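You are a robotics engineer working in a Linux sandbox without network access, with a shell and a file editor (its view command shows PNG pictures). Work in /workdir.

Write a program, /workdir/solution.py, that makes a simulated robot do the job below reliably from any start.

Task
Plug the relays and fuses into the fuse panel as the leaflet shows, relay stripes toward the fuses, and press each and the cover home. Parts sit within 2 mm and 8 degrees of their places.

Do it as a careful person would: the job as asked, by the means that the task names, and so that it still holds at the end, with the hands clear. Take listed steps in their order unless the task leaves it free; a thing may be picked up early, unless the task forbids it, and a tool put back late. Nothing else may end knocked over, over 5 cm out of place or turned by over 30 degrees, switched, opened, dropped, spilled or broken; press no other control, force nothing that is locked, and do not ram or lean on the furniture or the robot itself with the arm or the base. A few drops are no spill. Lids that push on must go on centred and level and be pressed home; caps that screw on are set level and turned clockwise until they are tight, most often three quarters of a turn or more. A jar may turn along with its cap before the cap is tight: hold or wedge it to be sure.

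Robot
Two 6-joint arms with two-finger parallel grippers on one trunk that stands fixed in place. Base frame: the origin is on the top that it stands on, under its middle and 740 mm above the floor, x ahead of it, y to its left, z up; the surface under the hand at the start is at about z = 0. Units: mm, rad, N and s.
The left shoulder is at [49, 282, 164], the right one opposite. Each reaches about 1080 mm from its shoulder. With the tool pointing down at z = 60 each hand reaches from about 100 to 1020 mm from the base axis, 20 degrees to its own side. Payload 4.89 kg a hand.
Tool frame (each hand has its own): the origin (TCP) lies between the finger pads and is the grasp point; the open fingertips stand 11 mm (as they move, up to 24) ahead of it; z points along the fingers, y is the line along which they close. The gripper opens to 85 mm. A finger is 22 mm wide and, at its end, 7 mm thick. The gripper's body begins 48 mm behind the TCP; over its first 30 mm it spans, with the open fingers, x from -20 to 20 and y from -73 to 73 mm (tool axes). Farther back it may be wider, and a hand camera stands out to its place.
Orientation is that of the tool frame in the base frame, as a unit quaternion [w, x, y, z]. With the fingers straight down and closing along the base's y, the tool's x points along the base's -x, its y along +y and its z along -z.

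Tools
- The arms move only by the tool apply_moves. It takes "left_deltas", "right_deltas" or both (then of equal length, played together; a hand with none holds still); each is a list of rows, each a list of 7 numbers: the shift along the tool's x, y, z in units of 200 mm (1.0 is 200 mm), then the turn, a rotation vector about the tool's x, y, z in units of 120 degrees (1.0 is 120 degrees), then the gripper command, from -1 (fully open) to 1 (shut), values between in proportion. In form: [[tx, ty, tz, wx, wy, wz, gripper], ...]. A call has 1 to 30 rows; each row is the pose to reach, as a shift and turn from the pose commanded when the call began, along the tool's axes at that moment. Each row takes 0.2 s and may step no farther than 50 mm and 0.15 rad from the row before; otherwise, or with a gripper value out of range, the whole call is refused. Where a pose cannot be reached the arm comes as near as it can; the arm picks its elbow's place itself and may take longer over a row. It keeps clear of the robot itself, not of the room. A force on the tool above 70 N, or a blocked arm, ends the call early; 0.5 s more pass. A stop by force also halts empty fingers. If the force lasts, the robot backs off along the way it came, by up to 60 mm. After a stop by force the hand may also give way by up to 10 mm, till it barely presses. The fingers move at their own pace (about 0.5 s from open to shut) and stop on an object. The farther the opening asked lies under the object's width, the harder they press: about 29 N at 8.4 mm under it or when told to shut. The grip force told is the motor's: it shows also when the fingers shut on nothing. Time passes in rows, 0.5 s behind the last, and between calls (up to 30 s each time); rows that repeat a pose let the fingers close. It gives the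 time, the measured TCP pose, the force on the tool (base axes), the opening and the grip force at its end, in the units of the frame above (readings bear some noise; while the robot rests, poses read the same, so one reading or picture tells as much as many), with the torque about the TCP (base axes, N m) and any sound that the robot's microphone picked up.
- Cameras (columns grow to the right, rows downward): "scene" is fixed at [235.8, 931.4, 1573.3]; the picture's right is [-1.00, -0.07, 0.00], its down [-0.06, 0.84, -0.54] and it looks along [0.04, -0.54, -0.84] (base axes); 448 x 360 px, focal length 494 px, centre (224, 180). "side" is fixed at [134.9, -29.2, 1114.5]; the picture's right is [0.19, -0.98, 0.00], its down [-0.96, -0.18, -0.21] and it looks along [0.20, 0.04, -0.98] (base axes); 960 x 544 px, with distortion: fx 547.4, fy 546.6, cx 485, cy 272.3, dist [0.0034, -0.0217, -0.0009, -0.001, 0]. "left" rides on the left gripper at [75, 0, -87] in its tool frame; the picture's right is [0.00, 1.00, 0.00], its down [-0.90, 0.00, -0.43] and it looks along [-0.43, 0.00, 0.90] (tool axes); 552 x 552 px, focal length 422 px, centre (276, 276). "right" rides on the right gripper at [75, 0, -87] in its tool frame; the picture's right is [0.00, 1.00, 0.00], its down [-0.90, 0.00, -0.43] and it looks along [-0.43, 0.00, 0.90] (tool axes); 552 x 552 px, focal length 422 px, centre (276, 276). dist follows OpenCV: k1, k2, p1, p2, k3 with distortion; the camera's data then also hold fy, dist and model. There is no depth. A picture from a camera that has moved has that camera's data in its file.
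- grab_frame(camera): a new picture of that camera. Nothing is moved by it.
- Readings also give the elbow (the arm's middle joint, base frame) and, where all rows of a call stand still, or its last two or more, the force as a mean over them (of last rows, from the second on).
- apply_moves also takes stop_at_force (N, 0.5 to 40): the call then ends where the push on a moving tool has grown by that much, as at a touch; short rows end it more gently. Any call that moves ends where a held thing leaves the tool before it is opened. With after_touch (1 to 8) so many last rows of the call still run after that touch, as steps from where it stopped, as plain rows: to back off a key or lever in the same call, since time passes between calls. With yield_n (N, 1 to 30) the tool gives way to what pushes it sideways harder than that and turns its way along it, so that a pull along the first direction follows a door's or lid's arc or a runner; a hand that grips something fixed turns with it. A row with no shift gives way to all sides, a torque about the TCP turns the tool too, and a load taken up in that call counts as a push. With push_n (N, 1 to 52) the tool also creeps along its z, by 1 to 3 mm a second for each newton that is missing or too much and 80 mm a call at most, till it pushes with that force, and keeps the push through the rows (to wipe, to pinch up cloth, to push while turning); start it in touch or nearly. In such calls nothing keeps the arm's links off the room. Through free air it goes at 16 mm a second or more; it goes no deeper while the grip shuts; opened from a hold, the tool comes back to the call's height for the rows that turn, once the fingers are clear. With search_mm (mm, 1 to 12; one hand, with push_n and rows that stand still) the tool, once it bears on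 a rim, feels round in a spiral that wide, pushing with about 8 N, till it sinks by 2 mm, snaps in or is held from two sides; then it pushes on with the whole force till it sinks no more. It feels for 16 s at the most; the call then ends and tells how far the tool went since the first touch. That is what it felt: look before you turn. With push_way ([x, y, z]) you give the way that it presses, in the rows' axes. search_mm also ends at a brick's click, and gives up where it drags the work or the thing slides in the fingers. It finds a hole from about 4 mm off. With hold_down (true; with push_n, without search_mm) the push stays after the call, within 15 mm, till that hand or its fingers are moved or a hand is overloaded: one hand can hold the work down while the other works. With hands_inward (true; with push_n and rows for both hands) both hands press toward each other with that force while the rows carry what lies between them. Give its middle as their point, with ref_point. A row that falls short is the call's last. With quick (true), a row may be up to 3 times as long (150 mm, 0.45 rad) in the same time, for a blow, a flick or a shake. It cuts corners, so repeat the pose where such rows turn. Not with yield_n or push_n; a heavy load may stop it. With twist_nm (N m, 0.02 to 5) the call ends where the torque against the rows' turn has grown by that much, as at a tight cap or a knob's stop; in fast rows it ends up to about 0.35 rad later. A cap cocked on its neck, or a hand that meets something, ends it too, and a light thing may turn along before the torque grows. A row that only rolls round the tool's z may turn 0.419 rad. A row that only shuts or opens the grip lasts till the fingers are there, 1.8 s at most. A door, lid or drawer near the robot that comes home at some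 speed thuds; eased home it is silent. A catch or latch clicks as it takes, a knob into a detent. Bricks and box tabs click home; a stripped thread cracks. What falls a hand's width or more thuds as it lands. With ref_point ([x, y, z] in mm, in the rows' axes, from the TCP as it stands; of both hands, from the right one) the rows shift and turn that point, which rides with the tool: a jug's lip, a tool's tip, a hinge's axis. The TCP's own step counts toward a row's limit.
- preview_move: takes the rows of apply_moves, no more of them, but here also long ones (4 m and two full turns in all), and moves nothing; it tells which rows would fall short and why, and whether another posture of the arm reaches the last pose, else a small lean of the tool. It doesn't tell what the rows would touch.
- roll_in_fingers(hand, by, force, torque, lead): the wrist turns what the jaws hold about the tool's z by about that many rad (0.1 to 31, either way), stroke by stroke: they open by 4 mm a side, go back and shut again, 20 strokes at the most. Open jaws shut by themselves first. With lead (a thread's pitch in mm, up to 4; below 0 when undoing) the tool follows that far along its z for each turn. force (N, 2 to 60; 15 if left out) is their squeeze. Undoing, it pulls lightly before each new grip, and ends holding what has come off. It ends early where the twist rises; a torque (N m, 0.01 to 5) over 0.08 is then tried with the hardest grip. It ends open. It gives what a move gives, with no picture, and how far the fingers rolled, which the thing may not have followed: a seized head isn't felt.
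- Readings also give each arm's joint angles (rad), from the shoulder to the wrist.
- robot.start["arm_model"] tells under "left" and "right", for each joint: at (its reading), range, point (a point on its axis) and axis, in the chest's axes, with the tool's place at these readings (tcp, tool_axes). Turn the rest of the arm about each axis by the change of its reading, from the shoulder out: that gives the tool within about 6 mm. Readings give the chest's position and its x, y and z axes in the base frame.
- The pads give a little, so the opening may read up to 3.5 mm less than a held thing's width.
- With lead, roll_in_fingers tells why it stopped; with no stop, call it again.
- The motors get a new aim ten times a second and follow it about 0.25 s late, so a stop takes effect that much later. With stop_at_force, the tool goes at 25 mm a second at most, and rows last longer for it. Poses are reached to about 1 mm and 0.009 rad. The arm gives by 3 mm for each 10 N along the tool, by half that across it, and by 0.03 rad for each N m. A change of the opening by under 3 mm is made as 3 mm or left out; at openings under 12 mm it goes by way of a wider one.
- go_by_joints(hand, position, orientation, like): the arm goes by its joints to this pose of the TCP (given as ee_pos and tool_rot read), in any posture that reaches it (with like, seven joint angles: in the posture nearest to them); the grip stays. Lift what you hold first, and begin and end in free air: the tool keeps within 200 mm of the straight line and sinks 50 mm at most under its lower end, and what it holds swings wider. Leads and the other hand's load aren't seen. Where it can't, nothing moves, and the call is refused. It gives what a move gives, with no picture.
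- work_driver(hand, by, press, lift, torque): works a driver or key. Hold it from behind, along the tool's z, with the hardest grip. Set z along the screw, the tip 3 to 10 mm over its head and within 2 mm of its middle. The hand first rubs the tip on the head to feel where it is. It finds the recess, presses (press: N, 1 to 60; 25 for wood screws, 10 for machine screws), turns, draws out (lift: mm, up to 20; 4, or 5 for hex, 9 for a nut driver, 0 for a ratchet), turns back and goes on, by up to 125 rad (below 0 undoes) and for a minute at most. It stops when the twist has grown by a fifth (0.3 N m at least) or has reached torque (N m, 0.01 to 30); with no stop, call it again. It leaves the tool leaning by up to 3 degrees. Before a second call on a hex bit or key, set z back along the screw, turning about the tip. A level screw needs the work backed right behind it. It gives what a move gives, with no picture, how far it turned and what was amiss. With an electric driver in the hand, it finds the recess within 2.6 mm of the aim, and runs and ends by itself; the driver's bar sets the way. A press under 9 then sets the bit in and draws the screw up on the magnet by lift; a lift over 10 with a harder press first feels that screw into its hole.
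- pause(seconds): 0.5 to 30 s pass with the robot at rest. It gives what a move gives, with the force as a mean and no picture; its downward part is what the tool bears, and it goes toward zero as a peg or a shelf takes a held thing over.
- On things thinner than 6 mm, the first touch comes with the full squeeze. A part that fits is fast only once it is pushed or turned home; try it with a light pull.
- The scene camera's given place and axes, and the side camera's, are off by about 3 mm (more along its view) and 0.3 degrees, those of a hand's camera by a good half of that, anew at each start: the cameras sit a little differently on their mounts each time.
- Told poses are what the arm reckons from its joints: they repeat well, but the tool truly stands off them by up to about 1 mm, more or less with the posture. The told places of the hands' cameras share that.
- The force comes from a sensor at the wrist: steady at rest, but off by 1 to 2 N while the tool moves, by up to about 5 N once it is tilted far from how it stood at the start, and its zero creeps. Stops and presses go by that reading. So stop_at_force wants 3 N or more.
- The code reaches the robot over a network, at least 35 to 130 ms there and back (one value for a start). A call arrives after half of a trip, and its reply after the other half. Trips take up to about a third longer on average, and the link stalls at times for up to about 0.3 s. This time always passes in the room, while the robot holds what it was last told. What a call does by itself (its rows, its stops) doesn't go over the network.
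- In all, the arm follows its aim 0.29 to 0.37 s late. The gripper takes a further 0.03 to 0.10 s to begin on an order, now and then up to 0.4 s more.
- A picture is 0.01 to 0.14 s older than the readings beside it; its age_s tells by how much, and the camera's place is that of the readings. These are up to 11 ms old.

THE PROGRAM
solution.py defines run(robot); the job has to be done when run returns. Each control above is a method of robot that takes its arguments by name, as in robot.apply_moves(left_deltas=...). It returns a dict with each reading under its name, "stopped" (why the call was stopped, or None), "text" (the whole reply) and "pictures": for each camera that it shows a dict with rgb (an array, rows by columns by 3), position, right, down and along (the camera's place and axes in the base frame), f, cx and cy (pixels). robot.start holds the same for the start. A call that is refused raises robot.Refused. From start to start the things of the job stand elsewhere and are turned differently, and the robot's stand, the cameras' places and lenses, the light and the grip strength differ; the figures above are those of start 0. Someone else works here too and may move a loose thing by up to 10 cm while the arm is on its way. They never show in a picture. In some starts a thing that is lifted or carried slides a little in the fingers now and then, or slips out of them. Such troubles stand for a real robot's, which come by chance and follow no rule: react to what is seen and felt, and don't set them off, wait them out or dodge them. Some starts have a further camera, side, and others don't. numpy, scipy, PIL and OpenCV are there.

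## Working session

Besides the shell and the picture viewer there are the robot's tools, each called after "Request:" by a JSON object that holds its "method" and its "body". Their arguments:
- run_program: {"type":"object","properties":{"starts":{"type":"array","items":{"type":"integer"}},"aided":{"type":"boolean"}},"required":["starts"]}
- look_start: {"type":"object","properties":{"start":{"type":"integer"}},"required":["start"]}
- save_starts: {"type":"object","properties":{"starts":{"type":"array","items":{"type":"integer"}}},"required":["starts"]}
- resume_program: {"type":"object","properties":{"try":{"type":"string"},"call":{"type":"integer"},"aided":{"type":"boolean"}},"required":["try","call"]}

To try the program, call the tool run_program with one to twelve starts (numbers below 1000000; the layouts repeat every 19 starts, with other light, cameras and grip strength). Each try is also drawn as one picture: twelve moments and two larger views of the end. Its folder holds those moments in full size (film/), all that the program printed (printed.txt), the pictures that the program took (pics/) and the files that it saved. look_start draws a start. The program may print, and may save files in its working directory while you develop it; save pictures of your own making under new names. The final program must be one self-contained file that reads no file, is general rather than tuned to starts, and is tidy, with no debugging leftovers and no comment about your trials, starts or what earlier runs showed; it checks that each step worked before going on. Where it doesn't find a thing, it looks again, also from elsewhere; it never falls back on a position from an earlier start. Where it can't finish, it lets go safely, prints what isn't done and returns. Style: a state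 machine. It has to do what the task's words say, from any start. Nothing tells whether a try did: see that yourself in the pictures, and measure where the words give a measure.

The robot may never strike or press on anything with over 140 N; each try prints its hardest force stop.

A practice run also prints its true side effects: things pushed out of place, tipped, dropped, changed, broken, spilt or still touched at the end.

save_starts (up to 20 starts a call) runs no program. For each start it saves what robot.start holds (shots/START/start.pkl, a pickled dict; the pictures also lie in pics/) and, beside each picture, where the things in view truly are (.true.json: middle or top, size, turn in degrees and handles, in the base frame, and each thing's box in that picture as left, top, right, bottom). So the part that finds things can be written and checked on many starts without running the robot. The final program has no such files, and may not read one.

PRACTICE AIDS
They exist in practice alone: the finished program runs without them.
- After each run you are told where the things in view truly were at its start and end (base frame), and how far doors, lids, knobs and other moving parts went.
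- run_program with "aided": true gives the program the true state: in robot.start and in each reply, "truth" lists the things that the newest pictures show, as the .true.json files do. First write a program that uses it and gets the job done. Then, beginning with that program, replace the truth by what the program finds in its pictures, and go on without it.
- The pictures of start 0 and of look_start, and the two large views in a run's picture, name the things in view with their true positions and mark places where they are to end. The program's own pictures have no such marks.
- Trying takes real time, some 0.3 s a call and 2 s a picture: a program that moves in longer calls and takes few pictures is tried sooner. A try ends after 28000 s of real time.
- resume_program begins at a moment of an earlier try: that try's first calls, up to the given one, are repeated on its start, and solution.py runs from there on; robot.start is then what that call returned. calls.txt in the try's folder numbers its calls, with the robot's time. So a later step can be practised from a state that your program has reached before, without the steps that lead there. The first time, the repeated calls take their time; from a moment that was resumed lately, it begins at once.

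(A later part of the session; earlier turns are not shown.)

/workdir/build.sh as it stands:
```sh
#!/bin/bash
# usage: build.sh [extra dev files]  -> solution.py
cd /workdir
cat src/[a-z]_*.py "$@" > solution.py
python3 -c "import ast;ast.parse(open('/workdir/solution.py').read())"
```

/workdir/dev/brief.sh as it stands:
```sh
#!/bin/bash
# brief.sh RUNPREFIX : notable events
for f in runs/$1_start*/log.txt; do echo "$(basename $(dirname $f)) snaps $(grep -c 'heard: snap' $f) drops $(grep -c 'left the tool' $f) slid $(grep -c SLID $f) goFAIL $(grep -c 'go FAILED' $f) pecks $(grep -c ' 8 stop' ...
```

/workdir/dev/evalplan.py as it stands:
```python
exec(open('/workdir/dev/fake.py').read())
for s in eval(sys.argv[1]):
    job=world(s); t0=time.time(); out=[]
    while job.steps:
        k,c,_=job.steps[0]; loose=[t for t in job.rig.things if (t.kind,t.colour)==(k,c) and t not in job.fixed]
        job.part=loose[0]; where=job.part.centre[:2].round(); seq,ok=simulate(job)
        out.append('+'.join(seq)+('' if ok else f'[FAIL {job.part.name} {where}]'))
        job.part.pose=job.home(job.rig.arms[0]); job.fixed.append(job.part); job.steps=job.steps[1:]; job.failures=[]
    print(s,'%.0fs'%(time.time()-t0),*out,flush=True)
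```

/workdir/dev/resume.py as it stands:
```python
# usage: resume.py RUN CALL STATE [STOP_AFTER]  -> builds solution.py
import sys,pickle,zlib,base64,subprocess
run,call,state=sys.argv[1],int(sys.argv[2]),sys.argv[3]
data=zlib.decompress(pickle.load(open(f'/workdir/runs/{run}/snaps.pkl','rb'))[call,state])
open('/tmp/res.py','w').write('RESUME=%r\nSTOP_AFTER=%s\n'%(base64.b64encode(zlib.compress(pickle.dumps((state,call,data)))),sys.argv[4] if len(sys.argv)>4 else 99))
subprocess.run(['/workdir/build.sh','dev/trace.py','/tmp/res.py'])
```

```bash
cd /workdir && cat src/c_body.py src/e_picture.py
```

```text
# --------------------------------------------------------------------------------------
# The robot's body: kinematics and room to move
# --------------------------------------------------------------------------------------

UPPER_ARM, FOREARM, WRIST_SIDEWAYS, WRIST_AHEAD, WRIST_TO_TCP = 425.0, 392.2, 133.3, 99.7, 242.0
FINGERS_DOWN = np.diag([-1.0, 1.0, -1.0, 1.0])
CAMERA_PITCH = 25.5 * DEG
CAMERA_ON_TOOL = shift((75, 0, -87)) @ turn(Y, -CAMERA_PITCH) @ turn(Z, 90 * DEG)
WIDE_OPEN = 85.0
PAD_HALF_WIDTH = 11.0
# Distance behind the fingertip, and the finger's thickness and half width there.
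FINGER_PROFILE = [(0, 7.5, 11), (3, 8.5, 11), (6, 10, 11), (12, 12.5, 11), (19, 15, 11),
                  (26, 18.5, 11), (36, 25, 14), (47, 33, 19)]
POST = [Box.spanning((-44, -44, 0), (44, 44, 70)), Box.spanning((-95, -34, 60), (38, 34, 110)),
        Box.spanning((-20, -25, 84), (77, 25, 114)), Box.spanning((-500, -25, 100), (25, 25, 1200))]
# Joint angles that keep an idle arm high and its shoulder turned one of three ways.
PARKINGS = [np.array([swing, -0.15, 1.2, 1.05, math.pi / 2, 0.0]) for swing in (-0.6, -1.4, 0.15)]


def fingertip(gap):
    """How far the fingertips stand ahead of the TCP at this opening."""
    return math.sqrt(57.5 ** 2 - (gap / 2 - 5.7) ** 2) - 33.7


def finger_points(gap):
    rows = [(across * half, side * (gap / 2 + depth), fingertip(gap) - back)
            for back, thickness, half in FINGER_PROFILE for depth in (0, thickness)
            for across in (-1, -0.5, 0, 0.5, 1) for side in (-1, 1)
            if (back < 10 or across in (-1, 0, 1)) and (depth or back < 40)]
    return np.array(rows)


def hand_spheres(gap):
    """The gripper behind its fingers as spheres (x, y, z, radius) in the tool's frame."""
    rows = [(0, y, -62, 22) for y in (-54, -27, 0, 27, 54)]
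    rows += [(0, side * (gap / 2 + 15), -40, 19) for side in (-1, 1)]
    rows += [(0, 0, z, 40) for z in (-100, -125, -150)]
    rows += [(50, 0, -112, 18)] + [(x, y, -98, 21) for x in (72, 90) for y in (-10, 10)]
    rows += [(-45, y, z, 13) for y in (-10, 10) for z in (-88, -108)]
    return np.array(rows, float)


def sphere_gaps(a, b):
    """The least gap between two sets of spheres, for each entry of the stack."""
    first, second = a[..., :3], b[..., :3]
    squares = (dot(first, first)[..., :, None] + dot(second, second)[..., None, :]
               - 2 * first @ np.swapaxes(second, -1, -2))
    return (np.sqrt(np.maximum(squares, 0)) - a[..., :, None, 3] - b[..., None, :, 3]).min(axis=(-2, -1))


class Chain:
    """The six joints of one arm."""

    def __init__(self, name, start):
        model = start["arm_model"][name]
        self.side = 1.0 if name == "left" else -1.0
        self.base = np.array(start["chest position"]) + model["point"][0]
        self.limits = np.delete(np.array(model["range"]), 2, axis=0)

    def links(self, q):
        """The elbow, the wrist's root, the sideways axis, the wrist's axis and the tool's pose."""
        swing = turn(Z, -self.side * q[..., 0])
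        ahead, sideways = swing[..., :3, 0], -self.side * swing[..., :3, 1]
        slopes = np.cumsum(q[..., 1:3], axis=-1)[..., None]
        limbs = np.sin(slopes) * ahead[..., None, :] + np.cos(slopes) * Z
        elbow = self.base + UPPER_ARM * limbs[..., 0, :]
        root = elbow + FOREARM * limbs[..., 1, :]
        wrist = swing @ turn(Y, q[..., 1] + q[..., 2] - q[..., 3])
        tool = (wrist @ turn(X, self.side * (q[..., 4] - math.pi / 2))
                @ turn(Z, self.side * q[..., 5]) @ FINGERS_DOWN)
        tool[..., :3, 3] = (root + WRIST_SIDEWAYS * sideways + WRIST_AHEAD * wrist[..., :3, 0]
                            + WRIST_TO_TCP * tool[..., :3, 2])
        return elbow, root, sideways, wrist[..., :3, 0], tool

    def tool(self, q):
        return self.links(q)[-1]

    def solve(self, tool):
        """Joint angles for tool poses, and whether each is within comfortable reach."""
        along = tool[..., :3, 2]
        centre = origin_of(tool) - WRIST_TO_TCP * along - self.base
        radius = length(centre[..., :2])
        yaw = heading(centre) + self.side * np.arcsin(np.minimum(WRIST_SIDEWAYS / radius, 1))
        swing = turn(Z, yaw)
        ahead, left = swing[..., :3, 0], swing[..., :3, 1]
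        axis = unit(np.cross(along, left))
        pitch = np.arctan2(-axis[..., 2], dot(axis, ahead))
        root = centre - WRIST_AHEAD * axis
        out, up = dot(root, ahead), root[..., 2]
        cosine = (out ** 2 + up ** 2 - UPPER_ARM ** 2 - FOREARM ** 2) / (2 * UPPER_ARM * FOREARM)
        bend = np.arccos(np.clip(cosine, -1, 1))
        lean = np.arctan2(out, up) - np.arctan2(FOREARM * np.sin(bend), UPPER_ARM + FOREARM * np.cos(bend))
        tip = np.arccos(np.clip(-self.side * dot(along, left), -1, 1))
        rest = inverse(swing @ turn(Y, pitch) @ turn(X, self.side * (tip - math.pi / 2))) @ tool @ FINGERS_DOWN
        q = np.stack([-self.side * yaw, lean, bend, lean + bend - pitch, tip,
                      self.side * heading(rest[..., :3, 0])], axis=-1)
        inside = (q > self.limits[:, 0] + 0.06) & (q < self.limits[:, 1] - 0.06)
        return q, inside.all(axis=-1) & (radius > 175) & (np.abs(bend - 1.55) < 1.2) & (np.sin(tip) > 0.3)

    def foot(self):
        return np.array([(*self.base[:2], z, r) for z, r in ((20, 78), (100, 63), (180, 63))])

    def spheres(self, q, gap):
        """The shoulder with the upper arm, the forearm, the wrist and the hand, as spheres."""
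        elbow, root, sideways, axis, tool = self.links(q)
        base = np.broadcast_to(self.base, elbow.shape)
        corner = root + WRIST_SIDEWAYS * sideways
        centre, along = corner + WRIST_AHEAD * axis, tool[..., :3, 2]

        def rod(start, end, count, radius):
            centres = np.moveaxis(np.linspace(start, end, count), 0, -2)
            return np.concatenate([centres, np.full(centres.shape[:-1] + (1,), radius)], axis=-1)

        upper = [rod(base + 90 * sideways, base + 155 * sideways, 2, 64),
                 rod(base + 138 * sideways, elbow + 138 * sideways, 8, 57)]
        fore = [rod(elbow + 15 * sideways, elbow + 155 * sideways, 3, 64), rod(elbow, root, 8, 46)]
        wrist = [rod(root - 28 * sideways, corner, 5, 46), rod(corner - 32 * axis, centre, 4, 47),
                 rod(centre - 28 * along, centre + 70 * along, 3, 46)]
        hand = hand_spheres(gap)
        radii = np.broadcast_to(hand[:, 3:], elbow.shape[:-1] + hand[:, 3:].shape)
        hand = [placed(tool, hand[:, :3]), radii]
        return [np.concatenate(group, axis=-2) for group in (upper, fore, wrist)] + [np.concatenate(hand, -1)]

    def whole(self, q, gap):
        """All that moves, fingers included, as one set of spheres."""
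        tool = self.tool(q)
        tips = placed(tool, grid([0], (-gap / 2 - 8, gap / 2 + 8), (-15, 10)))
        tips = np.concatenate([tips, np.full(tips.shape[:-1] + (1,), 18.0)], axis=-1)
        return np.concatenate(self.spheres(q, gap) + [tips], axis=-2)


@dataclass
class Room:
    """What an arm has to keep clear of: boxes, and the other arm in one of some postures."""
    boxes: list
    postures: list
    self_margin: float

    HAND_MARGIN, ARM_MARGIN = 2.0, 10.0

    def clearance(self, chain, tools, gap, load=None, on_table=False):
        """The room to spare at each tool pose, far below zero where it is out of reach.

        The load is given as points in the tool's frame. With on_table, the fingers and the
        load may come right down to the table.
        """
        q, reached = chain.solve(tools)
        spare = np.full(reached.shape, -1000.0)
        if not reached.any():
            return spare
        q, tools = q[reached], tools[reached]
        upper, fore, wrist, hand = chain.spheres(q, gap)
        fine = finger_points(gap) if load is None else np.vstack([finger_points(gap), load])
        points = placed(tools, fine)
        arm = np.concatenate([upper, fore, wrist], axis=-2)
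        lowest = points[..., 2].min(axis=-1)
        least = np.where(lowest > -0.5, 100.0, lowest) if on_table else lowest
        for spheres, margin in ((hand, self.HAND_MARGIN), (arm, self.ARM_MARGIN)):
            least = np.minimum(least, (spheres[..., 2] - spheres[..., 3]).min(axis=-1) - margin)
        reach = length(fine).max()
        for box in POST + self.boxes:
            distance = box.distance(origin_of(tools))
            near = distance < reach + 40
            if near.any():
                least[near] = np.minimum(least[near], box.distance(points[near]).min(axis=-1))
            for spheres, margin, extent in ((hand, self.HAND_MARGIN, 230), (arm, self.ARM_MARGIN, 2000)):
                near = (distance < extent) & ((spheres[..., 2] - spheres[..., 3]).min(axis=-1)
                                              < box.corners()[:, 2].max() + 40)
                if near.any():
                    gaps = box.distance(spheres[near, :, :3]) - spheres[near, :, 3]
                    least[near] = np.minimum(least[near], gaps.min(axis=-1) - margin)
        tips = np.concatenate([points[:, ::7], np.zeros(points[:, ::7].shape[:-1] + (1,))], axis=-1)
        grip = np.concatenate([hand, tips], axis=-2)
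        ends = np.concatenate([grip, wrist], axis=-2)
        clear = least > -5
        grip, ends, whole = grip[clear], ends[clear], np.concatenate([grip, arm], axis=-2)[clear]
        others = np.max([sphere_gaps(whole, posture) for posture in self.postures], axis=0)
        gaps = [sphere_gaps(ends, upper[clear]), sphere_gaps(ends, chain.foot()), sphere_gaps(grip, fore[clear]),
                others + 0.25 * self.self_margin]
        posts = [(box.distance(whole[..., :3]) - whole[..., 3]).min(axis=-1) - 0.4 * self.self_margin for box in POST]
        least[clear] = np.min([least[clear], *posts, np.min(gaps, axis=0) - self.self_margin], axis=0)
        spare[reached] = least
        return spare

    def route(self, chain, start, goal, gap, load=None):
        """A dense path of tool poses from start to goal that stays as low as it can, or None."""
        ends = np.array([start, goal])
        spares = self.clearance(chain, ends, gap, load)
        if spares[1] < 0:
            return None

        def leg(*choices):
            """The first free path through one of these lists of stops."""
            for stops, straight in itertools.product(choices, (True, False)):
                path = np.concatenate([sweep(chain, a, b, straight) for a, b in zip(stops, stops[1:])])
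                # The margin grows from what the ends leave to its full size.
                away = length((origin_of(path)[:, None] - origin_of(ends))[..., :2])
                margins = np.minimum((spares - 1 + 0.08 * away).min(axis=1), 12)
                if (all((self.clearance(chain, path[::step], gap, load) >= margins[::step]).all() for step in (8, 1))
                        and np.abs(np.diff(chain.solve(path)[0], axis=0)).max() < 0.4):
                    return list(path)
            return []

        for lift in (0, 20, 45, 80, 140, 220, 350):
            path = leg([start, raised(start, lift), raised(goal, lift), goal])
            if path:
            stops = waypoints(chain, ends, min(ends[:, 2, 3].min(), 250) + lift)
            for stop in stops[self.clearance(chain, stops, gap, load) > 15][:6 * (lift > 20)]:
                there = leg([start, raised(start, max(stop[2, 3] - start[2, 3], 0)), stop], [start, stop])
                back = there and leg([stop, raised(goal, max(stop[2, 3] - goal[2, 3], 0)), goal], [stop, goal])
                if back:
                    return np.array(there + back)
        return None


def waypoints(chain, ends, height):
    """Poses with the fingers down in the open middle of the table, those nearest to the way first."""
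    joints = chain.solve(ends)[0]
    stops = shift(grid((200, 300, 400, 500), chain.side * np.array([-60, 60, 180, 300]), [height])) @ FINGERS_DOWN
    stops = stops @ turn(Z, chain.side * (joints[:, 5].mean() - chain.solve(stops)[0][:, 5]))
    return stops[np.argsort(length(chain.solve(stops)[0][:, None] - joints).sum(axis=1))]


def sweep(chain, start, goal, straight):
    """Poses that turn as the joints would, along a line or along the joints' own arc."""
    ends = chain.solve(np.array([start, goal]))[0]
    count = 2 + int(max(apart(start, goal)[0] / 12, np.abs(ends[1] - ends[0]).sum() / 0.05))
    poses = chain.tool(np.linspace(*ends, count))
    line = np.linspace(origin_of(start), origin_of(goal), count)
    kept = slice(0, 3) if straight else slice(2, 3)
    poses[:, kept, 3] = line[:, kept]
    poses[0], poses[-1] = start, goal
    return poses


def view_poses(target, distance, tilts, bearings):
    """Tool poses whose camera looks at the target, tilted from straight down toward a bearing."""
    tilt, bearing = grid(tilts, bearings).T
    tools = turn(Z, bearing) @ turn(Y, CAMERA_PITCH - tilt) @ FINGERS_DOWN
    cameras = tools @ CAMERA_ON_TOOL
    return shift(target - distance * cameras[:, :3, 2] - origin_of(cameras)) @ tools


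# --------------------------------------------------------------------------------------
# Pictures
# --------------------------------------------------------------------------------------

# Each tone is a line through the plane of log(red / green) and log(blue / green), both taken
# relative to the table's, with a tolerance and a range of log brightness. Glare moves a colour
# along its line toward grey.
TONES = {
    "blue": ([(-0.15, 0.42), (-0.3, 0.57), (-0.65, 0.79), (-1.0, 0.9), (-0.55, 0.55)], 0.05, (-9, 9)),
    "green": ([(-0.2, -0.02), (-0.5, -0.22), (-0.9, -0.47), (-1.5, -0.7)], 0.02, (-9, 9)),
    "yellow": ([(0.03, -0.2), (0.07, -0.5), (0.12, -2.0)], 0.015, (-9, 9)),
    "orange": ([(0.19, -0.02), (0.38, -0.27), (0.5, -0.7), (0.62, -1.7)], 0.015, (-9, 9)),
    "red": ([(0.3, 0.13), (0.8, 0.09), (1.6, -0.06), (1.3, -0.28), (0.85, -0.12)], 0.02, (-9, 9)),
    "black": ([(-0.025, 0.11), (-0.035, 0.16)], 0.03, (-9, -0.38)),
    "dark": ([(0.03, -0.04), (-0.035, 0.16)], 0.04, (-9, -1.15)),
    "white": ([(-0.03, 0.08), (-0.04, 0.11)], 0.022, (-0.45, 9)),
    "metal": ([(-0.04, 0.11), (-0.07, 0.19)], 0.03, (-0.7, 9)),
    "wood": ([(0.12, -0.11), (0.22, -0.33), (0.3, -0.5)], 0.015, (-9, 9)),
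    "grey": ([(-0.04, 0.14), (-0.08, 0.22)], 0.035, (-1.2, 9)),
    "smoke": ([(-0.02, -0.005), (-0.05, 0.04)], 0.025, (-1.3, 9)),
    "table": ([(-0.012, 0.018), (0.035, -0.05)], 0.025, (-0.9, 9)),
}
FAR = 5000.0


def ramp(value, start, end):
    return np.clip((value - start) / (end - start), 0, 1)


def log_colours(rgb):
    """The two log colour ratios and the log brightness of each pixel."""
    logs = np.log(cv2.GaussianBlur(rgb.astype(np.float32), (0, 0), 0.9) + 8)
    return logs[..., ::2] - logs[..., 1:2], logs.mean(axis=-1)


def table_colour(shots):
    """The colour ratios and the brightness of the table as one camera shows it."""
    samples = np.vstack([np.dstack(log_colours(shot["rgb"]))[:330:6, ::6].reshape(-1, 3) for shot in shots])
    samples = samples[(length(samples[:, :2] - (0.05, -0.12)) < 0.22) & (samples[:, 2] > 4.0)]
    colour = np.median(samples, axis=0)
    for radius in (0.12, 0.08, 0.05, 0.04, 0.03):
        colour = np.median(samples[length(samples[:, :2] - colour[:2]) < radius], axis=0)
    return colour


def entry_depth(box, eye, rays):
    """How far along each ray a box begins, FAR where the ray misses it."""
    start = (eye - origin_of(box.pose)) @ box.pose[:3, :3]
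    way = rays @ box.pose[:3, :3]
    way = np.where(np.abs(way) < 1e-9, 1e-9, way)
    near, far = (-box.half * np.sign(way) - start) / way, (box.half * np.sign(way) - start) / way
    near, far = near.max(axis=-1), far.min(axis=-1)
    return np.where((near < far) & (near > 0), near, FAR)


def blocked(eye, points, spheres):
    """Whether one of the spheres lies between the eye and each point."""
    rays, centres = points - eye, spheres[:, :3] - eye
    depth = unit(rays) @ centres.T
    tangent = dot(centres, centres) - spheres[:, 3] ** 2
    return ((depth > 0) & (depth < length(rays)[:, None]) & (tangent > 0) & (depth ** 2 > tangent)).any(axis=-1)


def in_frame(cameras, points):
    """Whether points lie in the part of a hand camera's picture that the open fingers leave free."""
    local = placed(inverse(cameras), points)
    u, v = np.moveaxis(local[..., :2] / np.maximum(local[..., 2:], 1.0), -1, 0)
    return (np.abs(u) < 0.6) & (v > -0.6) & ((v < 0.13) | (np.abs(u) < 0.26) & (v < 0.5))


def sample(image, pixels, border=0.0):
    """The image's values at pixel positions (n, m, 2)."""
    return cv2.remap(image, (pixels - 0.5).astype(np.float32), None, cv2.INTER_LINEAR,
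                     borderMode=cv2.BORDER_CONSTANT, borderValue=border)


class Picture:
    """A hand camera's picture, with what the robot and known things hide in it."""

    def __init__(self, shot, colour, camera_error, gap, robot_spheres):
        self.rgb, self.focal, self.centre = shot["rgb"], shot["f"], np.array([shot["cx"], shot["cy"]])
        axes = Rotation.from_matrix(np.array([shot["right"], shot["down"], shot["along"]]).T).as_matrix()
        self.told = pose_of(axes, shot["position"])
        self.camera = nudged(self.told, camera_error)
        self.chroma, self.light = log_colours(self.rgb)
        self.chroma -= colour[:2]
        table = length(self.chroma) < 0.04
        self.light -= np.median(self.light[table]) if table.mean() > 0.08 else colour[2]
        self.layers = {}
        self.robot_depth = self.depth = self.draw_robot(gap, robot_spheres)
        self.hide([])

    @property
    def eye(self):
        return origin_of(self.camera)

    def pixels(self, local):
        return self.centre + self.focal * local[..., :2] / np.maximum(local[..., 2:], 1.0)

    def project(self, points):
        local = placed(inverse(self.camera), points)
        return self.pixels(local), local[..., 2]

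    def draw_robot(self, gap, spheres):
        depth = np.full(self.light.shape, FAR, np.float32)
        centres, depths = self.project(spheres[:, :3])
        for index in np.argsort(-depths):
            radius, distance = spheres[index, 3], depths[index]
            if distance > 1.2 * radius:
                size = self.focal * radius / math.sqrt(distance ** 2 - radius ** 2)
                cv2.circle(depth, np.int32(centres[index]), int(size), float(distance - radius / 2), -1)
        for side in (-1, 1):
            finger = np.vstack([finger_points(gap), grid((-20, 20), (side * gap / 2, side * 75), (-35, -60))])
            finger = placed(inverse(CAMERA_ON_TOOL), finger[finger[:, 1] * side > 0])
            hull = cv2.convexHull(np.int32(self.pixels(finger)))
            cv2.fillConvexPoly(depth, hull, 0.0)
            cv2.polylines(depth, [hull], True, 0.0, 7)
        depth[-22:] = 0
        return depth

    def hide(self, things):
        """Notes how far one can see at each pixel, with these things in the way."""
        self.depth = self.robot_depth.copy()
        size = np.array(self.light.shape[::-1])
        for box in POST + [box for thing in things for box in thing.boxes()]:
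            corners, depths = self.project(box.corners())
            if depths.max() < 1:
                continue
            low, high = (corners.min(axis=0), corners.max(axis=0) + 1) if depths.min() > 1 else (0 * size, size)
            (left, top), (right, bottom) = np.clip([low, high], 0, size).astype(int)
            if right > left + 2 and bottom > top + 2:
                pixels = np.dstack(np.meshgrid(np.arange(left + 1, right, 2), np.arange(top + 1, bottom, 2)))
                rays = np.dstack([(pixels - self.centre) / self.focal, np.ones(pixels.shape[:2])])
                depth = entry_depth(box, self.eye, rays @ self.camera[:3, :3].T).astype(np.float32)
                window = self.depth[top:bottom, left:right]
                np.minimum(window, cv2.resize(depth, window.shape[::-1], interpolation=cv2.INTER_NEAREST), window)

    def shows(self, points, slack=4.0):
        """Whether each of the points (n, m, 3) is in plain view."""
        pixels, depths = self.project(points)
        return sample(self.depth, pixels) > np.maximum(depths - slack, 1.0)

    def tone(self, name):
        """How well each pixel matches a tone, from 0 to 1."""
        if name not in self.layers:
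            line, tolerance, (darkest, brightest) = TONES[name]
            line = np.array(line, np.float32)
            chroma = cv2.GaussianBlur(self.chroma, (0, 0), 1.5) if name in ("white", "smoke") else self.chroma
            u, v = cv2.split(chroma)
            miss = np.inf
            for start, way in zip(line, np.diff(line, axis=0)):
                share = np.clip(((u - start[0]) * way[0] + (v - start[1]) * way[1]) / (way @ way), 0, 1)
                nearest = start[0] + share * way[0], start[1] + share * way[1]
                spread = tolerance + 0.1 * cv2.magnitude(*nearest)
                miss = np.minimum(miss, cv2.magnitude(u - nearest[0], v - nearest[1]) / spread)
            self.layers[name] = (np.exp(-0.25 * miss ** 2 - 0.04 * miss ** 4)
                                 * ramp(self.light, darkest - 0.2, darkest + 0.1)
                                 * ramp(self.light, brightest + 0.25, brightest - 0.1)).astype(np.float32)
            if name == "black":
                self.layers[name] = np.maximum(self.layers[name], self.tone("dark"))
            if name == "smoke":
                self.layers[name] *= ramp(self.table_light() - self.light, 0.08, 0.3)
        return self.layers[name]

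    def table_light(self):
        """The brightness of the bare table around each pixel."""
        bare = cv2.erode(np.where(self.tone("table") > 0.6, self.light, -0.5), np.ones((5, 5), np.uint8))
        return cv2.blur(cv2.dilate(bare, np.ones((71, 71), np.uint8)), (41, 41))

    def edges(self):
        """The structure tensor, scaled so that every clear edge answers with about 1."""
        if "edges" not in self.layers:
            channels = np.dstack([self.light, 0.8 * self.chroma])
            du, dv = (cv2.Sobel(channels, cv2.CV_32F, *order, scale=0.125) for order in ((1, 0), (0, 1)))
            tensor = np.dstack([dot(du, du), dot(du, dv), dot(dv, dv)])
            strongest = cv2.dilate(np.sqrt(tensor[..., 0] + tensor[..., 2]), np.ones((5, 5), np.uint8))
            self.layers["edges"] = tensor / (cv2.blur(strongest, (3, 3))[..., None] + 0.02) ** 2
        return self.layers["edges"]
```

```bash
cd /workdir && export OMP_NUM_THREADS=1 && ./build.sh && (timeout 500 python dev/evalplan.py "(0,1,2,3)" & timeout 500 python dev/evalplan.py "(4,5,6,7)"; wait); ls runs | tail -20
```

```text
4 33s ir45 Fl10+il50 il45 Fl35/30+il65 Fr15+il60 Fr2+il43 ir48 Fl17/30+Fl2+ir48 Dl52/30+Fr32/30+Fl2+il43 Fl12+il48 Fr3+ir48 ir43 ir63 il0
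0 39s ir45 il40 Fl0+il45 Dl0(15s)+ir25 ir45 ir43 il43 ir48 ir48 Fl2+il48 Fl2+ir58 Fl2+ir48 Dl18+Fl2+il48 il0
1 40s Dr52+il50/30 Dl36+il45 Dl0+Fl0+il50 il45 ir45 ir33 Fl2+il43 Fl2+il48 il43 ir43 Fr32+il38 il48 ir48 il0
2 39s ir30 il35 il45 Fl15+ir55 Fl0+ir50 ir43 il33 ir48 Fl2+il33 Fr2+il43 Dl0+Fl2+il43 ir48 Dl52/30+Fr37/30+Fl2+il43 il0
5 121s Fl15+il45 Fr5+il60 Fl20+il50 Dl18(18s)+Fr25/30up(16s)+il0 Fl25up+il0 Fl12+il43 Fl2+il48 ir33 Fl2+il43 Fr12+ir48 Fr2+ir48 Dl36+Dl36(18s)+Fl42/30^286+Fl2+il48 Fr2+ir48 il0
3 41s Fr0+ir35 ir50 il45 Fl35+il50 Fl0+il65 il43 Fl3+il48 il43 Dl52+Fl17+il38 Fl2+ir48 Fl2+il48 Fr2+ir48 ir48 il0
6 48s il40 Fl0+il60 Dl0+il55 Fl25up+il0 il65 ir38 Fl2+il43 ir33 ir43 Fl23/30+il43 Fl2+ir48 ir48 il43 Fl40up+il0
019_start6
019_start7
019_start9
020_start9
021_start201
021_start202
021_start204
021_start205
021_start206
021_start207
022_start208
022_start209
022_start210
022_start211
022_start212
022_start213
022_start214
022_start215
022_start216
022_start217Traceback (most recent call last):
  File "/workdir/dev/evalplan.py", line 3, in <module>
    job=world(s); t0=time.time(); out=[]
  File "<string>", line 5, in world
  File "<string>", line 10, in dataset
IndexError: list index out of range
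```

```bash
cd /workdir && ls runs/022_start210; grep -n "^SURVEY" runs/022_start210/log.txt | head -5; sed -n '900,910p' runs/022_start210/calls.txt | cut -c1-200; python dev/resume.py 022_start210 905 SURVEY 9; tail -c 200 solution.py; grep -n "^SURVEY\|^LOCATE" runs/022_start210/log.txt | sed -n 10,30p
```

```text
calls.txt
film
film.png
log.txt
pics
printed.txt
shots.pkl
snaps.pkl
solution.py
111:SURVEY 2  #306 t761 r1100
249:SURVEY 6  #640 t1491 r1472
360:SURVEY 8  #905 t2049 r1742
900 2039.8 s apply_moves
901 2040.1 s grab_frame
902 2041.9 s apply_moves
903 2042.3 s preview_move
904 2047.0 s apply_moves
905 2048.6 s apply_moves
906 2049.1 s preview_move
907 2053.8 s apply_moves
908 2054.2 s grab_frame
909 2054.5 s preview_move
910 2057.3 s apply_moves
YjEo9SqA0uxr6pQkUPk4xExE2D3rMKNIolPAKw1Mt8o8rGuLTIT2eapGrFu+M1ERoPbj56w7NjNKE0UZIzqd8kocgyOdudAm76wIiiEAzYUuzpBhJlj9Rq1Ipm45/ChMZVRptNJvhUAxRRmWx0ZmY3cJqfRillTbC6NT623TD2Hx22H8BEf7AaA=='
STOP_AFTER=9
113:LOCATE 2 ('relay', 'blue') #350 t833 r1142
123:LOCATE 2 ('relay', 'blue') #367 t906 r1185
134:LOCATE 2 ('relay', 'blue') #388 t954 r1214
150:LOCATE 3 ('relay', 'blue') #420 t1019 r1246
163:LOCATE 3 ('relay', 'blue') #449 t1084 r1275
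182:LOCATE 4 ('relay', 'white') #495 t1176 r1314
194:LOCATE 4 ('relay', 'white') #527 t1251 r1352
211:LOCATE 5 ('fuse', 'yellow') #566 t1339 r1394
222:LOCATE 5 ('fuse', 'yellow') #587 t1383 r1417
238:LOCATE 6 ('fuse', 'yellow') #621 t1453 r1450
249:SURVEY 6  #640 t1491 r1472
251:LOCATE 6 ('fuse', 'yellow') #684 t1561 r1516
262:LOCATE 6 ('fuse', 'yellow') #706 t1622 r1547
278:LOCATE 7 ('fuse', 'green') #740 t1692 r1576
293:LOCATE 7 ('fuse', 'green') #772 t1758 r1604
309:LOCATE 7 ('fuse', 'green') #804 t1833 r1646
320:LOCATE 7 ('fuse', 'green') #825 t1877 r1667
336:LOCATE 8 ('fuse', 'green') #858 t1946 r1698
349:LOCATE 8 ('fuse', 'green') #885 t2003 r1722
360:SURVEY 8  #905 t2049 r1742
362:LOCATE 8 ('fuse', 'green') #950 t2122 r1776
```

Request:
{"method": "resume_program", "body": {"try": "022_start210", "call": 905, "aided": true}}

```text
start 210: the program ran to its end; ended at 2278 s after 112 calls; force stops 0; side effects: none; picture: runs/023_start210/film.png
truly, at the start (base frame, mm): black relay middle [207.0, 418.0, 14.0], turned -123.0 degrees; blue relay middle [286.0, 143.0, 14.0], turned 81.0 degrees; black relay middle [231.0, 472.0, 14.0], turned 30.0 degrees; white relay middle [356.0, 355.0, 14.0], turned -75.0 degrees; blue relay middle [484.0, 424.0, 14.0], turned 12.0 degrees; green fuse middle [231.0, 118.0, 4.0], turned 175.0 degrees; yellow fuse middle [517.0, -25.0, 4.0], turned -106.0 degrees; red fuse middle [180.0, -243.0, 4.0], turned -134.0 degrees; green fuse middle [226.0, -46.0, 4.0], turned -102.0 degrees; orange fuse middle [410.0, -398.0, 4.0], turned 171.0 degrees; blue fuse middle [234.0, 5.0, 4.0], turned -90.0 degrees; yellow fuse middle [531.0, -108.0, 4.0], turned -160.0 degrees; orange fuse middle [220.0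, -380.0, 4.0], turned 7.0 degrees; fuse cover middle [514.0, 129.0, 14.0], turned -99.0 degrees; leaflet middle [678.0, 1.0, 133.0], turned -89.0 degrees; fuse block middle [370.0, -235.0, 11.0], turned -90.0 degrees
truly, at the end (base frame, mm): black relay middle [404.0, 40.0, 34.0], turned -90.0 degrees; blue relay middle [404.0, 88.0, 34.0], turned -90.0 degrees; black relay middle [404.0, 136.0, 34.0], turned -90.0 degrees; white relay middle [404.0, -8.0, 34.0], turned -90.0 degrees; blue relay middle [404.0, -56.0, 34.0], turned -90.0 degrees; green fuse middle [340.0, 135.0, 31.0], turned -90.0 degrees; yellow fuse middle [340.0, -28.0, 31.0], turned -90.0 degrees; red fuse middle [180.0, -243.0, 4.0], turned -134.0 degrees; green fuse middle [340.0, 54.0, 31.0], turned -90.0 degrees; orange fuse middle [410.0, -398.0, 4.0], turned 171.0 degrees; blue fuse middle [234.0, 3.0, 4.0], turned -94.0 degrees; yellow fuse middle [340.0, 107.0, 31.0], turned -90.0 degrees; orange fuse middle [220.0, -380.0, 4.0], turned 7.0 degrees; fuse cover middle [514.0, 129.0, 14.0], turned -99.0 degrees; fuse block middle [370.0, -235.0, 11.0], turned -90.0 degrees; relay block middle [263.0, 359.0, 11.0], turned -117.0 degrees
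SlDlFlip l t2278 r557
```

```bash
cd /workdir && ./build.sh dev/trace.py && du -sh runs && df -h /workdir | tail -1
```

```text
5.5G	runs
/dev/vda        252G  7.1G   75G   9% /
```

Request:
{"method": "run_program", "body": {"starts": [211,212,213,215,217,206], "aided": true}}

```text
start 211: the program ran to its end; ended at 2009 s after 996 calls; force stops 0; side effects: none; picture: runs/024_start211/film.png
truly, at the start (base frame, mm): black relay middle [202.0, 181.0, 14.0], turned -101.0 degrees; blue relay middle [358.0, 373.0, 14.0], turned -22.0 degrees; black relay middle [438.0, 160.0, 14.0], turned 114.0 degrees; white relay middle [228.0, 110.0, 14.0], turned -29.0 degrees; blue relay middle [290.0, 105.0, 14.0], turned 38.0 degrees; green fuse middle [445.0, -381.0, 4.0], turned 137.0 degrees; yellow fuse middle [199.0, -289.0, 4.0], turned -90.0 degrees; red fuse middle [481.0, -310.0, 4.0], turned 85.0 degrees; green fuse middle [209.0, -183.0, 4.0], turned -3.0 degrees; orange fuse middle [134.0, -91.0, 4.0], turned 98.0 degrees; blue fuse middle [193.0, -409.0, 4.0], turned -23.0 degrees; yellow fuse middle [431.0, -291.0, 4.0], turned -170.0 degrees; orange fuse middle [403.0, -117.0, 4.0], turned -24.0 degrees; fuse cover middle [477.0, -77.0, 14.0], turned 100.0 degrees; leaflet middle [642.0, 8.0, 133.0], turned -90.0 degrees; relay block middle [320.0, 225.0, 11.0], turned -90.0 degrees
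truly, at the end (base frame, mm): black relay middle [354.0, -60.0, 34.0], turned -90.0 degrees; blue relay middle [354.0, -12.0, 34.0], turned -91.0 degrees; black relay middle [354.0, 36.0, 34.0], turned -90.0 degrees; white relay middle [354.0, -108.0, 34.0], turned -90.0 degrees; blue relay middle [354.0, -156.0, 34.0], turned -90.0 degrees; green fuse middle [290.0, -47.0, 31.0], turned 90.0 degrees; yellow fuse middle [290.0, -128.0, 31.0], turned 90.0 degrees; red fuse middle [290.0, -20.0, 31.0], turned 90.0 degrees; green fuse middle [290.0, 34.0, 31.0], turned 90.0 degrees; orange fuse middle [290.0, -74.0, 31.0], turned 90.0 degrees; blue fuse middle [290.0, -101.0, 31.0], turned 90.0 degrees; yellow fuse middle [290.0, 7.0, 31.0], turned 90.0 degrees; orange fuse middle [290.0, -155.0, 31.0], turned 90.0 degrees; fuse cover middle [290.0, -60.0, 40.0], turned -90.0 degrees
All parts and the cover are pressed home.
S lip lip lip lFlip lFlip llSlDlip lip lFlFlFlip lip lFlip lDlFlip lip lDlFlFlip C lip  t2009 r1355

start 212: the program ran to its end; ended at 1902 s after 918 calls; force stops 0; side effects: none; picture: runs/024_start212/film.png
truly, at the start (base frame, mm): black relay middle [203.0, 181.0, 14.0], turned -166.0 degrees; blue relay middle [214.0, -8.0, 14.0], turned -39.0 degrees; black relay middle [217.0, 103.0, 14.0], turned -93.0 degrees; white relay middle [378.0, 315.0, 14.0], turned 151.0 degrees; blue relay middle [352.0, 35.0, 19.0], turned 6.0 degrees; green fuse middle [196.0, -100.0, 4.0], turned -175.0 degrees; yellow fuse middle [214.0, -275.0, 4.0], turned -165.0 degrees; red fuse middle [434.0, -407.0, 4.0], turned 9.0 degrees; green fuse middle [175.0, -363.0, 4.0], turned 138.0 degrees; orange fuse middle [461.0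, -319.0, 4.0], turned -19.0 degrees; blue fuse middle [496.0, -398.0, 4.0], turned -47.0 degrees; yellow fuse middle [383.0, -260.0, 4.0], turned -34.0 degrees; orange fuse middle [500.0, -179.0, 4.0], turned -28.0 degrees; fuse cover middle [449.0, -21.0, 14.0], turned 99.0 degrees; fuse block middle [320.0, -385.0, 11.0], turned -90.0 degrees; leaflet middle [639.0, -110.0, 133.0], turned -90.0 degrees
truly, at the end (base frame, mm): black relay middle [354.0, -14.0, 34.0], turned -90.0 degrees; blue relay middle [354.0, -62.0, 34.0], turned -90.0 degrees; black relay middle [354.0, -110.0, 34.0], turned -90.0 degrees; white relay middle [354.0, -158.0, 34.0], turned -90.0 degrees; blue relay middle [354.0, -206.0, 34.0], turned -90.0 degrees; green fuse middle [290.0, -97.0, 31.0], turned 90.0 degrees; yellow fuse middle [290.0, -177.0, 31.0], turned 90.0 degrees; red fuse middle [290.0, -69.0, 31.0], turned 90.0 degrees; green fuse middle [290.0, -15.0, 31.0], turned 90.0 degrees; orange fuse middle [290.0, -123.0, 31.0], turned 90.0 degrees; blue fuse middle [290.0, -150.0, 31.0], turned 90.0 degrees; yellow fuse middle [290.0, -42.0, 31.0], turned 90.0 degrees; orange fuse middle [290.0, -204.0, 31.0], turned 90.0 degrees; fuse cover middle [290.0, -110.0, 40.0], turned -90.0 degrees
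All parts and the cover are pressed home.
S lFlip lip lip lFlip lFlip lFlip lFlip lDlFlFlip lip lFlip lFlip lFlip lip C lip  t1902 r1239

start 213: the program ran to its end; ended at 2164 s after 1059 calls; force stops 0; side effects: none; picture: runs/024_start213/film.png
truly, at the start (base frame, mm): black relay middle [185.0, 358.0, 14.0], turned -3.0 degrees; blue relay middle [166.0, -3.0, 14.0], turned -4.0 degrees; black relay middle [361.0, 240.0, 14.0], turned 128.0 degrees; white relay middle [212.0, 99.0, 14.0], turned 105.0 degrees; blue relay middle [177.0, 307.0, 14.0], turned 98.0 degrees; green fuse middle [177.0, -277.0, 4.0], turned 136.0 degrees; yellow fuse middle [527.0, -327.0, 4.0], turned -130.0 degrees; red fuse middle [327.0, -503.0, 4.0], turned -147.0 degrees; green fuse middle [183.0, -454.0, 4.0], turned 64.0 degrees; orange fuse middle [368.0, -101.0, 4.0], turned -64.0 degrees; blue fuse middle [437.0, -267.0, 4.0], turned 75.0 degrees; yellow fuse middle [458.0, -413.0, 4.0], turned 81.0 degrees; orange fuse middle [373.0, -286.0, 4.0], turned -32.0 degrees; fuse cover middle [400.0, 62.0, 14.0], turned 80.0 degrees; leaflet middle [590.0, -49.0, 133.0], turned -92.0 degrees; fuse block middle [270.0, -335.0, 11.0], turned -90.0 degrees
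truly, at the end (base frame, mm): black relay middle [304.0, -60.0, 34.0], turned -90.0 degrees; blue relay middle [304.0, -12.0, 34.0], turned -90.0 degrees; black relay middle [304.0, 36.0, 34.0], turned -90.0 degrees; white relay middle [304.0, -108.0, 34.0], turned -90.0 degrees; blue relay middle [304.0, -156.0, 34.0], turned -90.0 degrees; green fuse middle [240.0, 35.0, 31.0], turned 90.0 degrees; yellow fuse middle [240.0, 8.0, 31.0], turned -90.0 degrees; red fuse middle [240.0, -19.0, 31.0], turned 90.0 degrees; green fuse middle [240.0, -46.0, 31.0], turned 90.0 degrees; orange fuse middle [240.0, -154.0, 31.0], turned 90.0 degrees; blue fuse middle [240.0, -100.0, 31.0], turned 90.0 degrees; yellow fuse middle [240.0, -127.0, 31.0], turned 90.0 degrees; orange fuse middle [240.0, -73.0, 31.0], turned 90.0 degrees; fuse cover middle [240.0, -60.0, 40.0], turned -90.0 degrees
All parts and the cover are pressed home.
S lFlip lip lip lFlFlip lFllip lFlip lip lFlFlip lDlDlDllFlFlip lFlip lFlip lip lip C lip  t2164 r1414

start 215: the program ran to its end; ended at 1873 s after 937 calls; force stops 0; side effects: none; picture: runs/024_start215/film.png
truly, at the start (base frame, mm): black relay middle [401.0, -82.0, 14.0], turned -108.0 degrees; blue relay middle [302.0, 164.0, 14.0], turned 78.0 degrees; black relay middle [145.0, 53.0, 14.0], turned -9.0 degrees; white relay middle [330.0, 287.0, 14.0], turned -8.0 degrees; blue relay middle [137.0, 149.0, 14.0], turned -5.0 degrees; green fuse middle [378.0, -337.0, 4.0], turned -71.0 degrees; yellow fuse middle [345.0, -487.0, 4.0], turned -102.0 degrees; red fuse middle [313.0, -390.0, 4.0], turned 177.0 degrees; green fuse middle [321.0, -290.0, 4.0], turned 146.0 degrees; orange fuse middle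 [76.0, -265.0, 4.0], turned -6.0 degrees; blue fuse middle [390.0, -198.0, 4.0], turned -97.0 degrees; yellow fuse middle [132.0, -216.0, 4.0], turned 57.0 degrees; orange fuse middle [387.0, -269.0, 4.0], turned 61.0 degrees; fuse cover middle [332.0, -9.0, 14.0], turned 94.0 degrees; leaflet middle [539.0, -110.0, 133.0], turned -90.0 degrees; relay block middle [220.0, 175.0, 11.0], turned -90.0 degrees
truly, at the end (base frame, mm): black relay middle [254.0, -14.0, 34.0], turned -90.0 degrees; blue relay middle [254.0, -62.0, 34.0], turned -90.0 degrees; black relay middle [254.0, -110.0, 34.0], turned -90.0 degrees; white relay middle [254.0, -158.0, 34.0], turned -90.0 degrees; blue relay middle [254.0, -206.0, 34.0], turned -90.0 degrees; green fuse middle [190.0, -15.0, 31.0], turned 90.0 degrees; yellow fuse middle [190.0, -42.0, 31.0], turned 90.0 degrees; red fuse middle [190.0, -69.0, 31.0], turned 90.0 degrees; green fuse middle [190.0, -96.0, 31.0], turned 90.0 degrees; orange fuse middle [190.0, -204.0, 31.0], turned 90.0 degrees; blue fuse middle [190.0, -150.0, 31.0], turned 90.0 degrees; yellow fuse middle [190.0, -177.0, 31.0], turned 90.0 degrees; orange fuse middle [190.0, -123.0, 31.0], turned 90.0 degrees; fuse cover middle [190.0, -110.0, 40.0], turned -90.0 degrees
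All parts and the cover are pressed home.
S lip lFlip lDlFlip lFlFlip lip lip lFlip lip lllip lFlip lDlFlip lip lip C lFlip  t1872 r1311

start 217: the program ran to its end; ended at 1968 s after 964 calls; force stops 0; side effects: none; picture: runs/024_start217/film.png
truly, at the start (base frame, mm): black relay middle [186.0, 370.0, 14.0], turned 26.0 degrees; blue relay middle [337.0, 95.0, 14.0], turned -36.0 degrees; black relay middle [104.0, 314.0, 14.0], turned -117.0 degrees; white relay middle [91.0, -22.0, 14.0], turned 46.0 degrees; blue relay middle [353.0, 208.0, 14.0], turned -60.0 degrees; green fuse middle [378.0, -366.0, 4.0], turned -122.0 degrees; yellow fuse middle [218.0, -234.0, 4.0], turned -85.0 degrees; green fuse middle [395.0, -258.0, 4.0], turned 79.0 degrees; orange fuse middle [86.0, -193.0, 4.0], turned 38.0 degrees; blue fuse middle [234.0, -513.0, 4.0], turned -34.0 degrees; yellow fuse middle [316.0, -304.0, 4.0], turned -59.0 degrees; orange fuse middle [299.0, -145.0, 4.0], turned -102.0 degrees; fuse cover middle [370.0, -63.0, 14.0], turned 84.0 degrees; leaflet middle [539.0, -60.0, 133.0], turned -90.0 degrees
truly, at the end (base frame, mm): black relay middle [254.0, -60.0, 34.0], turned -90.0 degrees; blue relay middle [254.0, -156.0, 34.0], turned -90.0 degrees; black relay middle [254.0, 36.0, 34.0], turned -90.0 degrees; white relay middle [254.0, -108.0, 34.0], turned -89.0 degrees; blue relay middle [254.0, -12.0, 34.0], turned -90.0 degrees; green fuse middle [190.0, 35.0, 31.0], turned 90.0 degrees; yellow fuse middle [190.0, -127.0, 31.0], turned 90.0 degrees; red fuse middle [190.0, -19.0, 31.0], turned 90.0 degrees; green fuse middle [190.0, -46.0, 31.0], turned 90.0 degrees; orange fuse middle [190.0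, -154.0, 31.0], turned 90.0 degrees; blue fuse middle [190.0, -100.0, 31.0], turned 90.0 degrees; yellow fuse middle [190.0, 8.0, 31.0], turned -90.0 degrees; orange fuse middle [190.0, -74.0, 31.0], turned -90.0 degrees; fuse cover middle [190.0, -60.0, 40.0], turned -90.0 degrees
All parts and the cover are pressed home.
S lDllip lFlip lip lFlip lip lFlip lFlip lFlip lip lDlip lFlip lFlip lFlip C lip  t1968 r1328

start 206: the program ran to its end; ended at 1539 s after 787 calls; force stops 0; side effects: none; picture: runs/024_start206/film.png
truly, at the start (base frame, mm): black relay middle [252.0, 68.0, 14.0], turned -150.0 degrees; blue relay middle [359.0, 120.0, 14.0], turned -7.0 degrees; black relay middle [293.0, 366.0, 14.0], turned -69.0 degrees; white relay middle [351.0, 366.0, 14.0], turned -53.0 degrees; blue relay middle [467.0, 199.0, 14.0], turned 14.0 degrees; green fuse middle [508.0, -372.0, 4.0], turned 99.0 degrees; yellow fuse middle [521.0, -303.0, 4.0], turned 52.0 degrees; red fuse middle [530.0, -242.0, 4.0], turned 24.0 degrees; green fuse middle [206.0, -131.0, 4.0], turned 113.0 degrees; orange fuse middle [205.0, -367.0, 4.0], turned 167.0 degrees; blue fuse middle [423.0, -242.0, 4.0], turned -11.0 degrees; yellow fuse middle [234.0, -224.0, 4.0], turned 125.0 degrees; orange fuse middle [175.0, -255.0, 4.0], turned 107.0 degrees; fuse cover middle [502.0, -4.0, 14.0], turned -79.0 degrees; leaflet middle [688.0, -88.0, 133.0], turned -87.0 degrees; fuse block middle [370.0, -335.0, 11.0], turned -90.0 degrees
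truly, at the end (base frame, mm): black relay middle [404.0, -60.0, 34.0], turned -90.0 degrees; blue relay middle [404.0, -156.0, 34.0], turned -90.0 degrees; black relay middle [404.0, 36.0, 34.0], turned -90.0 degrees; white relay middle [404.0, -108.0, 34.0], turned -90.0 degrees; blue relay middle [404.0, -12.0, 34.0], turned -90.0 degrees; green fuse middle [340.0, 35.0, 31.0], turned 90.0 degrees; yellow fuse middle [340.0, 8.0, 31.0], turned 90.0 degrees; red fuse middle [340.0, -19.0, 31.0], turned -90.0 degrees; green fuse middle [340.0, -46.0, 31.0], turned 90.0 degrees; orange fuse middle [340.0, -154.0, 31.0], turned 90.0 degrees; blue fuse middle [340.0, -100.0, 31.0], turned 90.0 degrees; yellow fuse middle [340.0, -127.0, 31.0], turned 90.0 degrees; orange fuse middle [340.0, -73.0, 31.0], turned -90.0 degrees; fuse cover middle [340.0, -60.0, 40.0], turned -90.0 degrees
All parts and the cover are pressed home.
S lip lip lip lDlip lip lip llFlip lip lip lFlFlip lip lip lDlFlip C lip  t1539 r993
```

```bash
cd /workdir && dev/brief.sh 024 | cut -c1-150; ls work | head -60; cat dev/pics.py
```

```text
024_start206 snaps 14 drops 0 slid 1 goFAIL 0 pecks 27
024_start211 snaps 14 drops 0 slid 0 goFAIL 4 pecks 31
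024_start212 snaps 14 drops 0 slid 0 goFAIL 5 pecks 28
024_start213 snaps 14 drops 0 slid 0 goFAIL 5 pecks 29
 #348 l [ 96.3 -167.7 40. ] F [1.4 0.7 0.7] gap 43.5 6 stopped in row 9 (left hand): the arm was blocked (forearm on something outside); the commanded
024_start215 snaps 14 drops 0 slid 0 goFAIL 4 pecks 41
024_start217 snaps 14 drops 0 slid 1 goFAIL 10 pecks 27
all_left.png
all_right.png
all_scene.png
colours.pkl
ep1.txt
ep2.txt
heldfuse.npy
heldrelay.npy
m.png
m1.png
m2.png
o1.txt
o2.txt
odd.pkl
side_0.png
side_18.png
side_9.png
sides.pkl
stop.npy
t1.py
t2.py
things0.pkl
things1.pkl
things10.pkl
things12.pkl
things13.pkl
things18.pkl
things2.pkl
things3.pkl
things4.pkl
things5.pkl
things6.pkl
things8.pkl
things9.pkl
exec(open('/workdir/dev/lib.py').read())
# pics.py size cols run:i,j,k ...   crops around the believed part
W=int(sys.argv[1]); ims=[]
for a in sys.argv[3:]:
    run,idx=a.split(':'); S,pic=shots(run)
    for i in eval(f'[{idx}]'):
        s=S[i]; p=pic(i,False); t=Thing(*s['part']) if s['part'] else None
        if s['state']=='CARRY': t.pose=s['pose']@inverse(s['grasp'])
        uv=p.project(t.centre[None])[0][0] if t and W<552 else np.array([276.,276]); uv=np.clip(uv,W/2,552-W/2)
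        im=np.uint8(255*(cv2.getRectSubPix(p.rgb,(W,W),tuple(map(float,uv-0.5)))/255.)**0.75)
        if t: draw(im,p,t.boxes(),off=uv-W/2)
        cv2.putText(im,f"{run[-2:]}:{i} {s['state']}",(2,12),0,0.4,(255,255,0)); ims.append(im)
mont(ims,int(sys.argv[2]),'work/m.png',1 if W<552 else 0.65)
```

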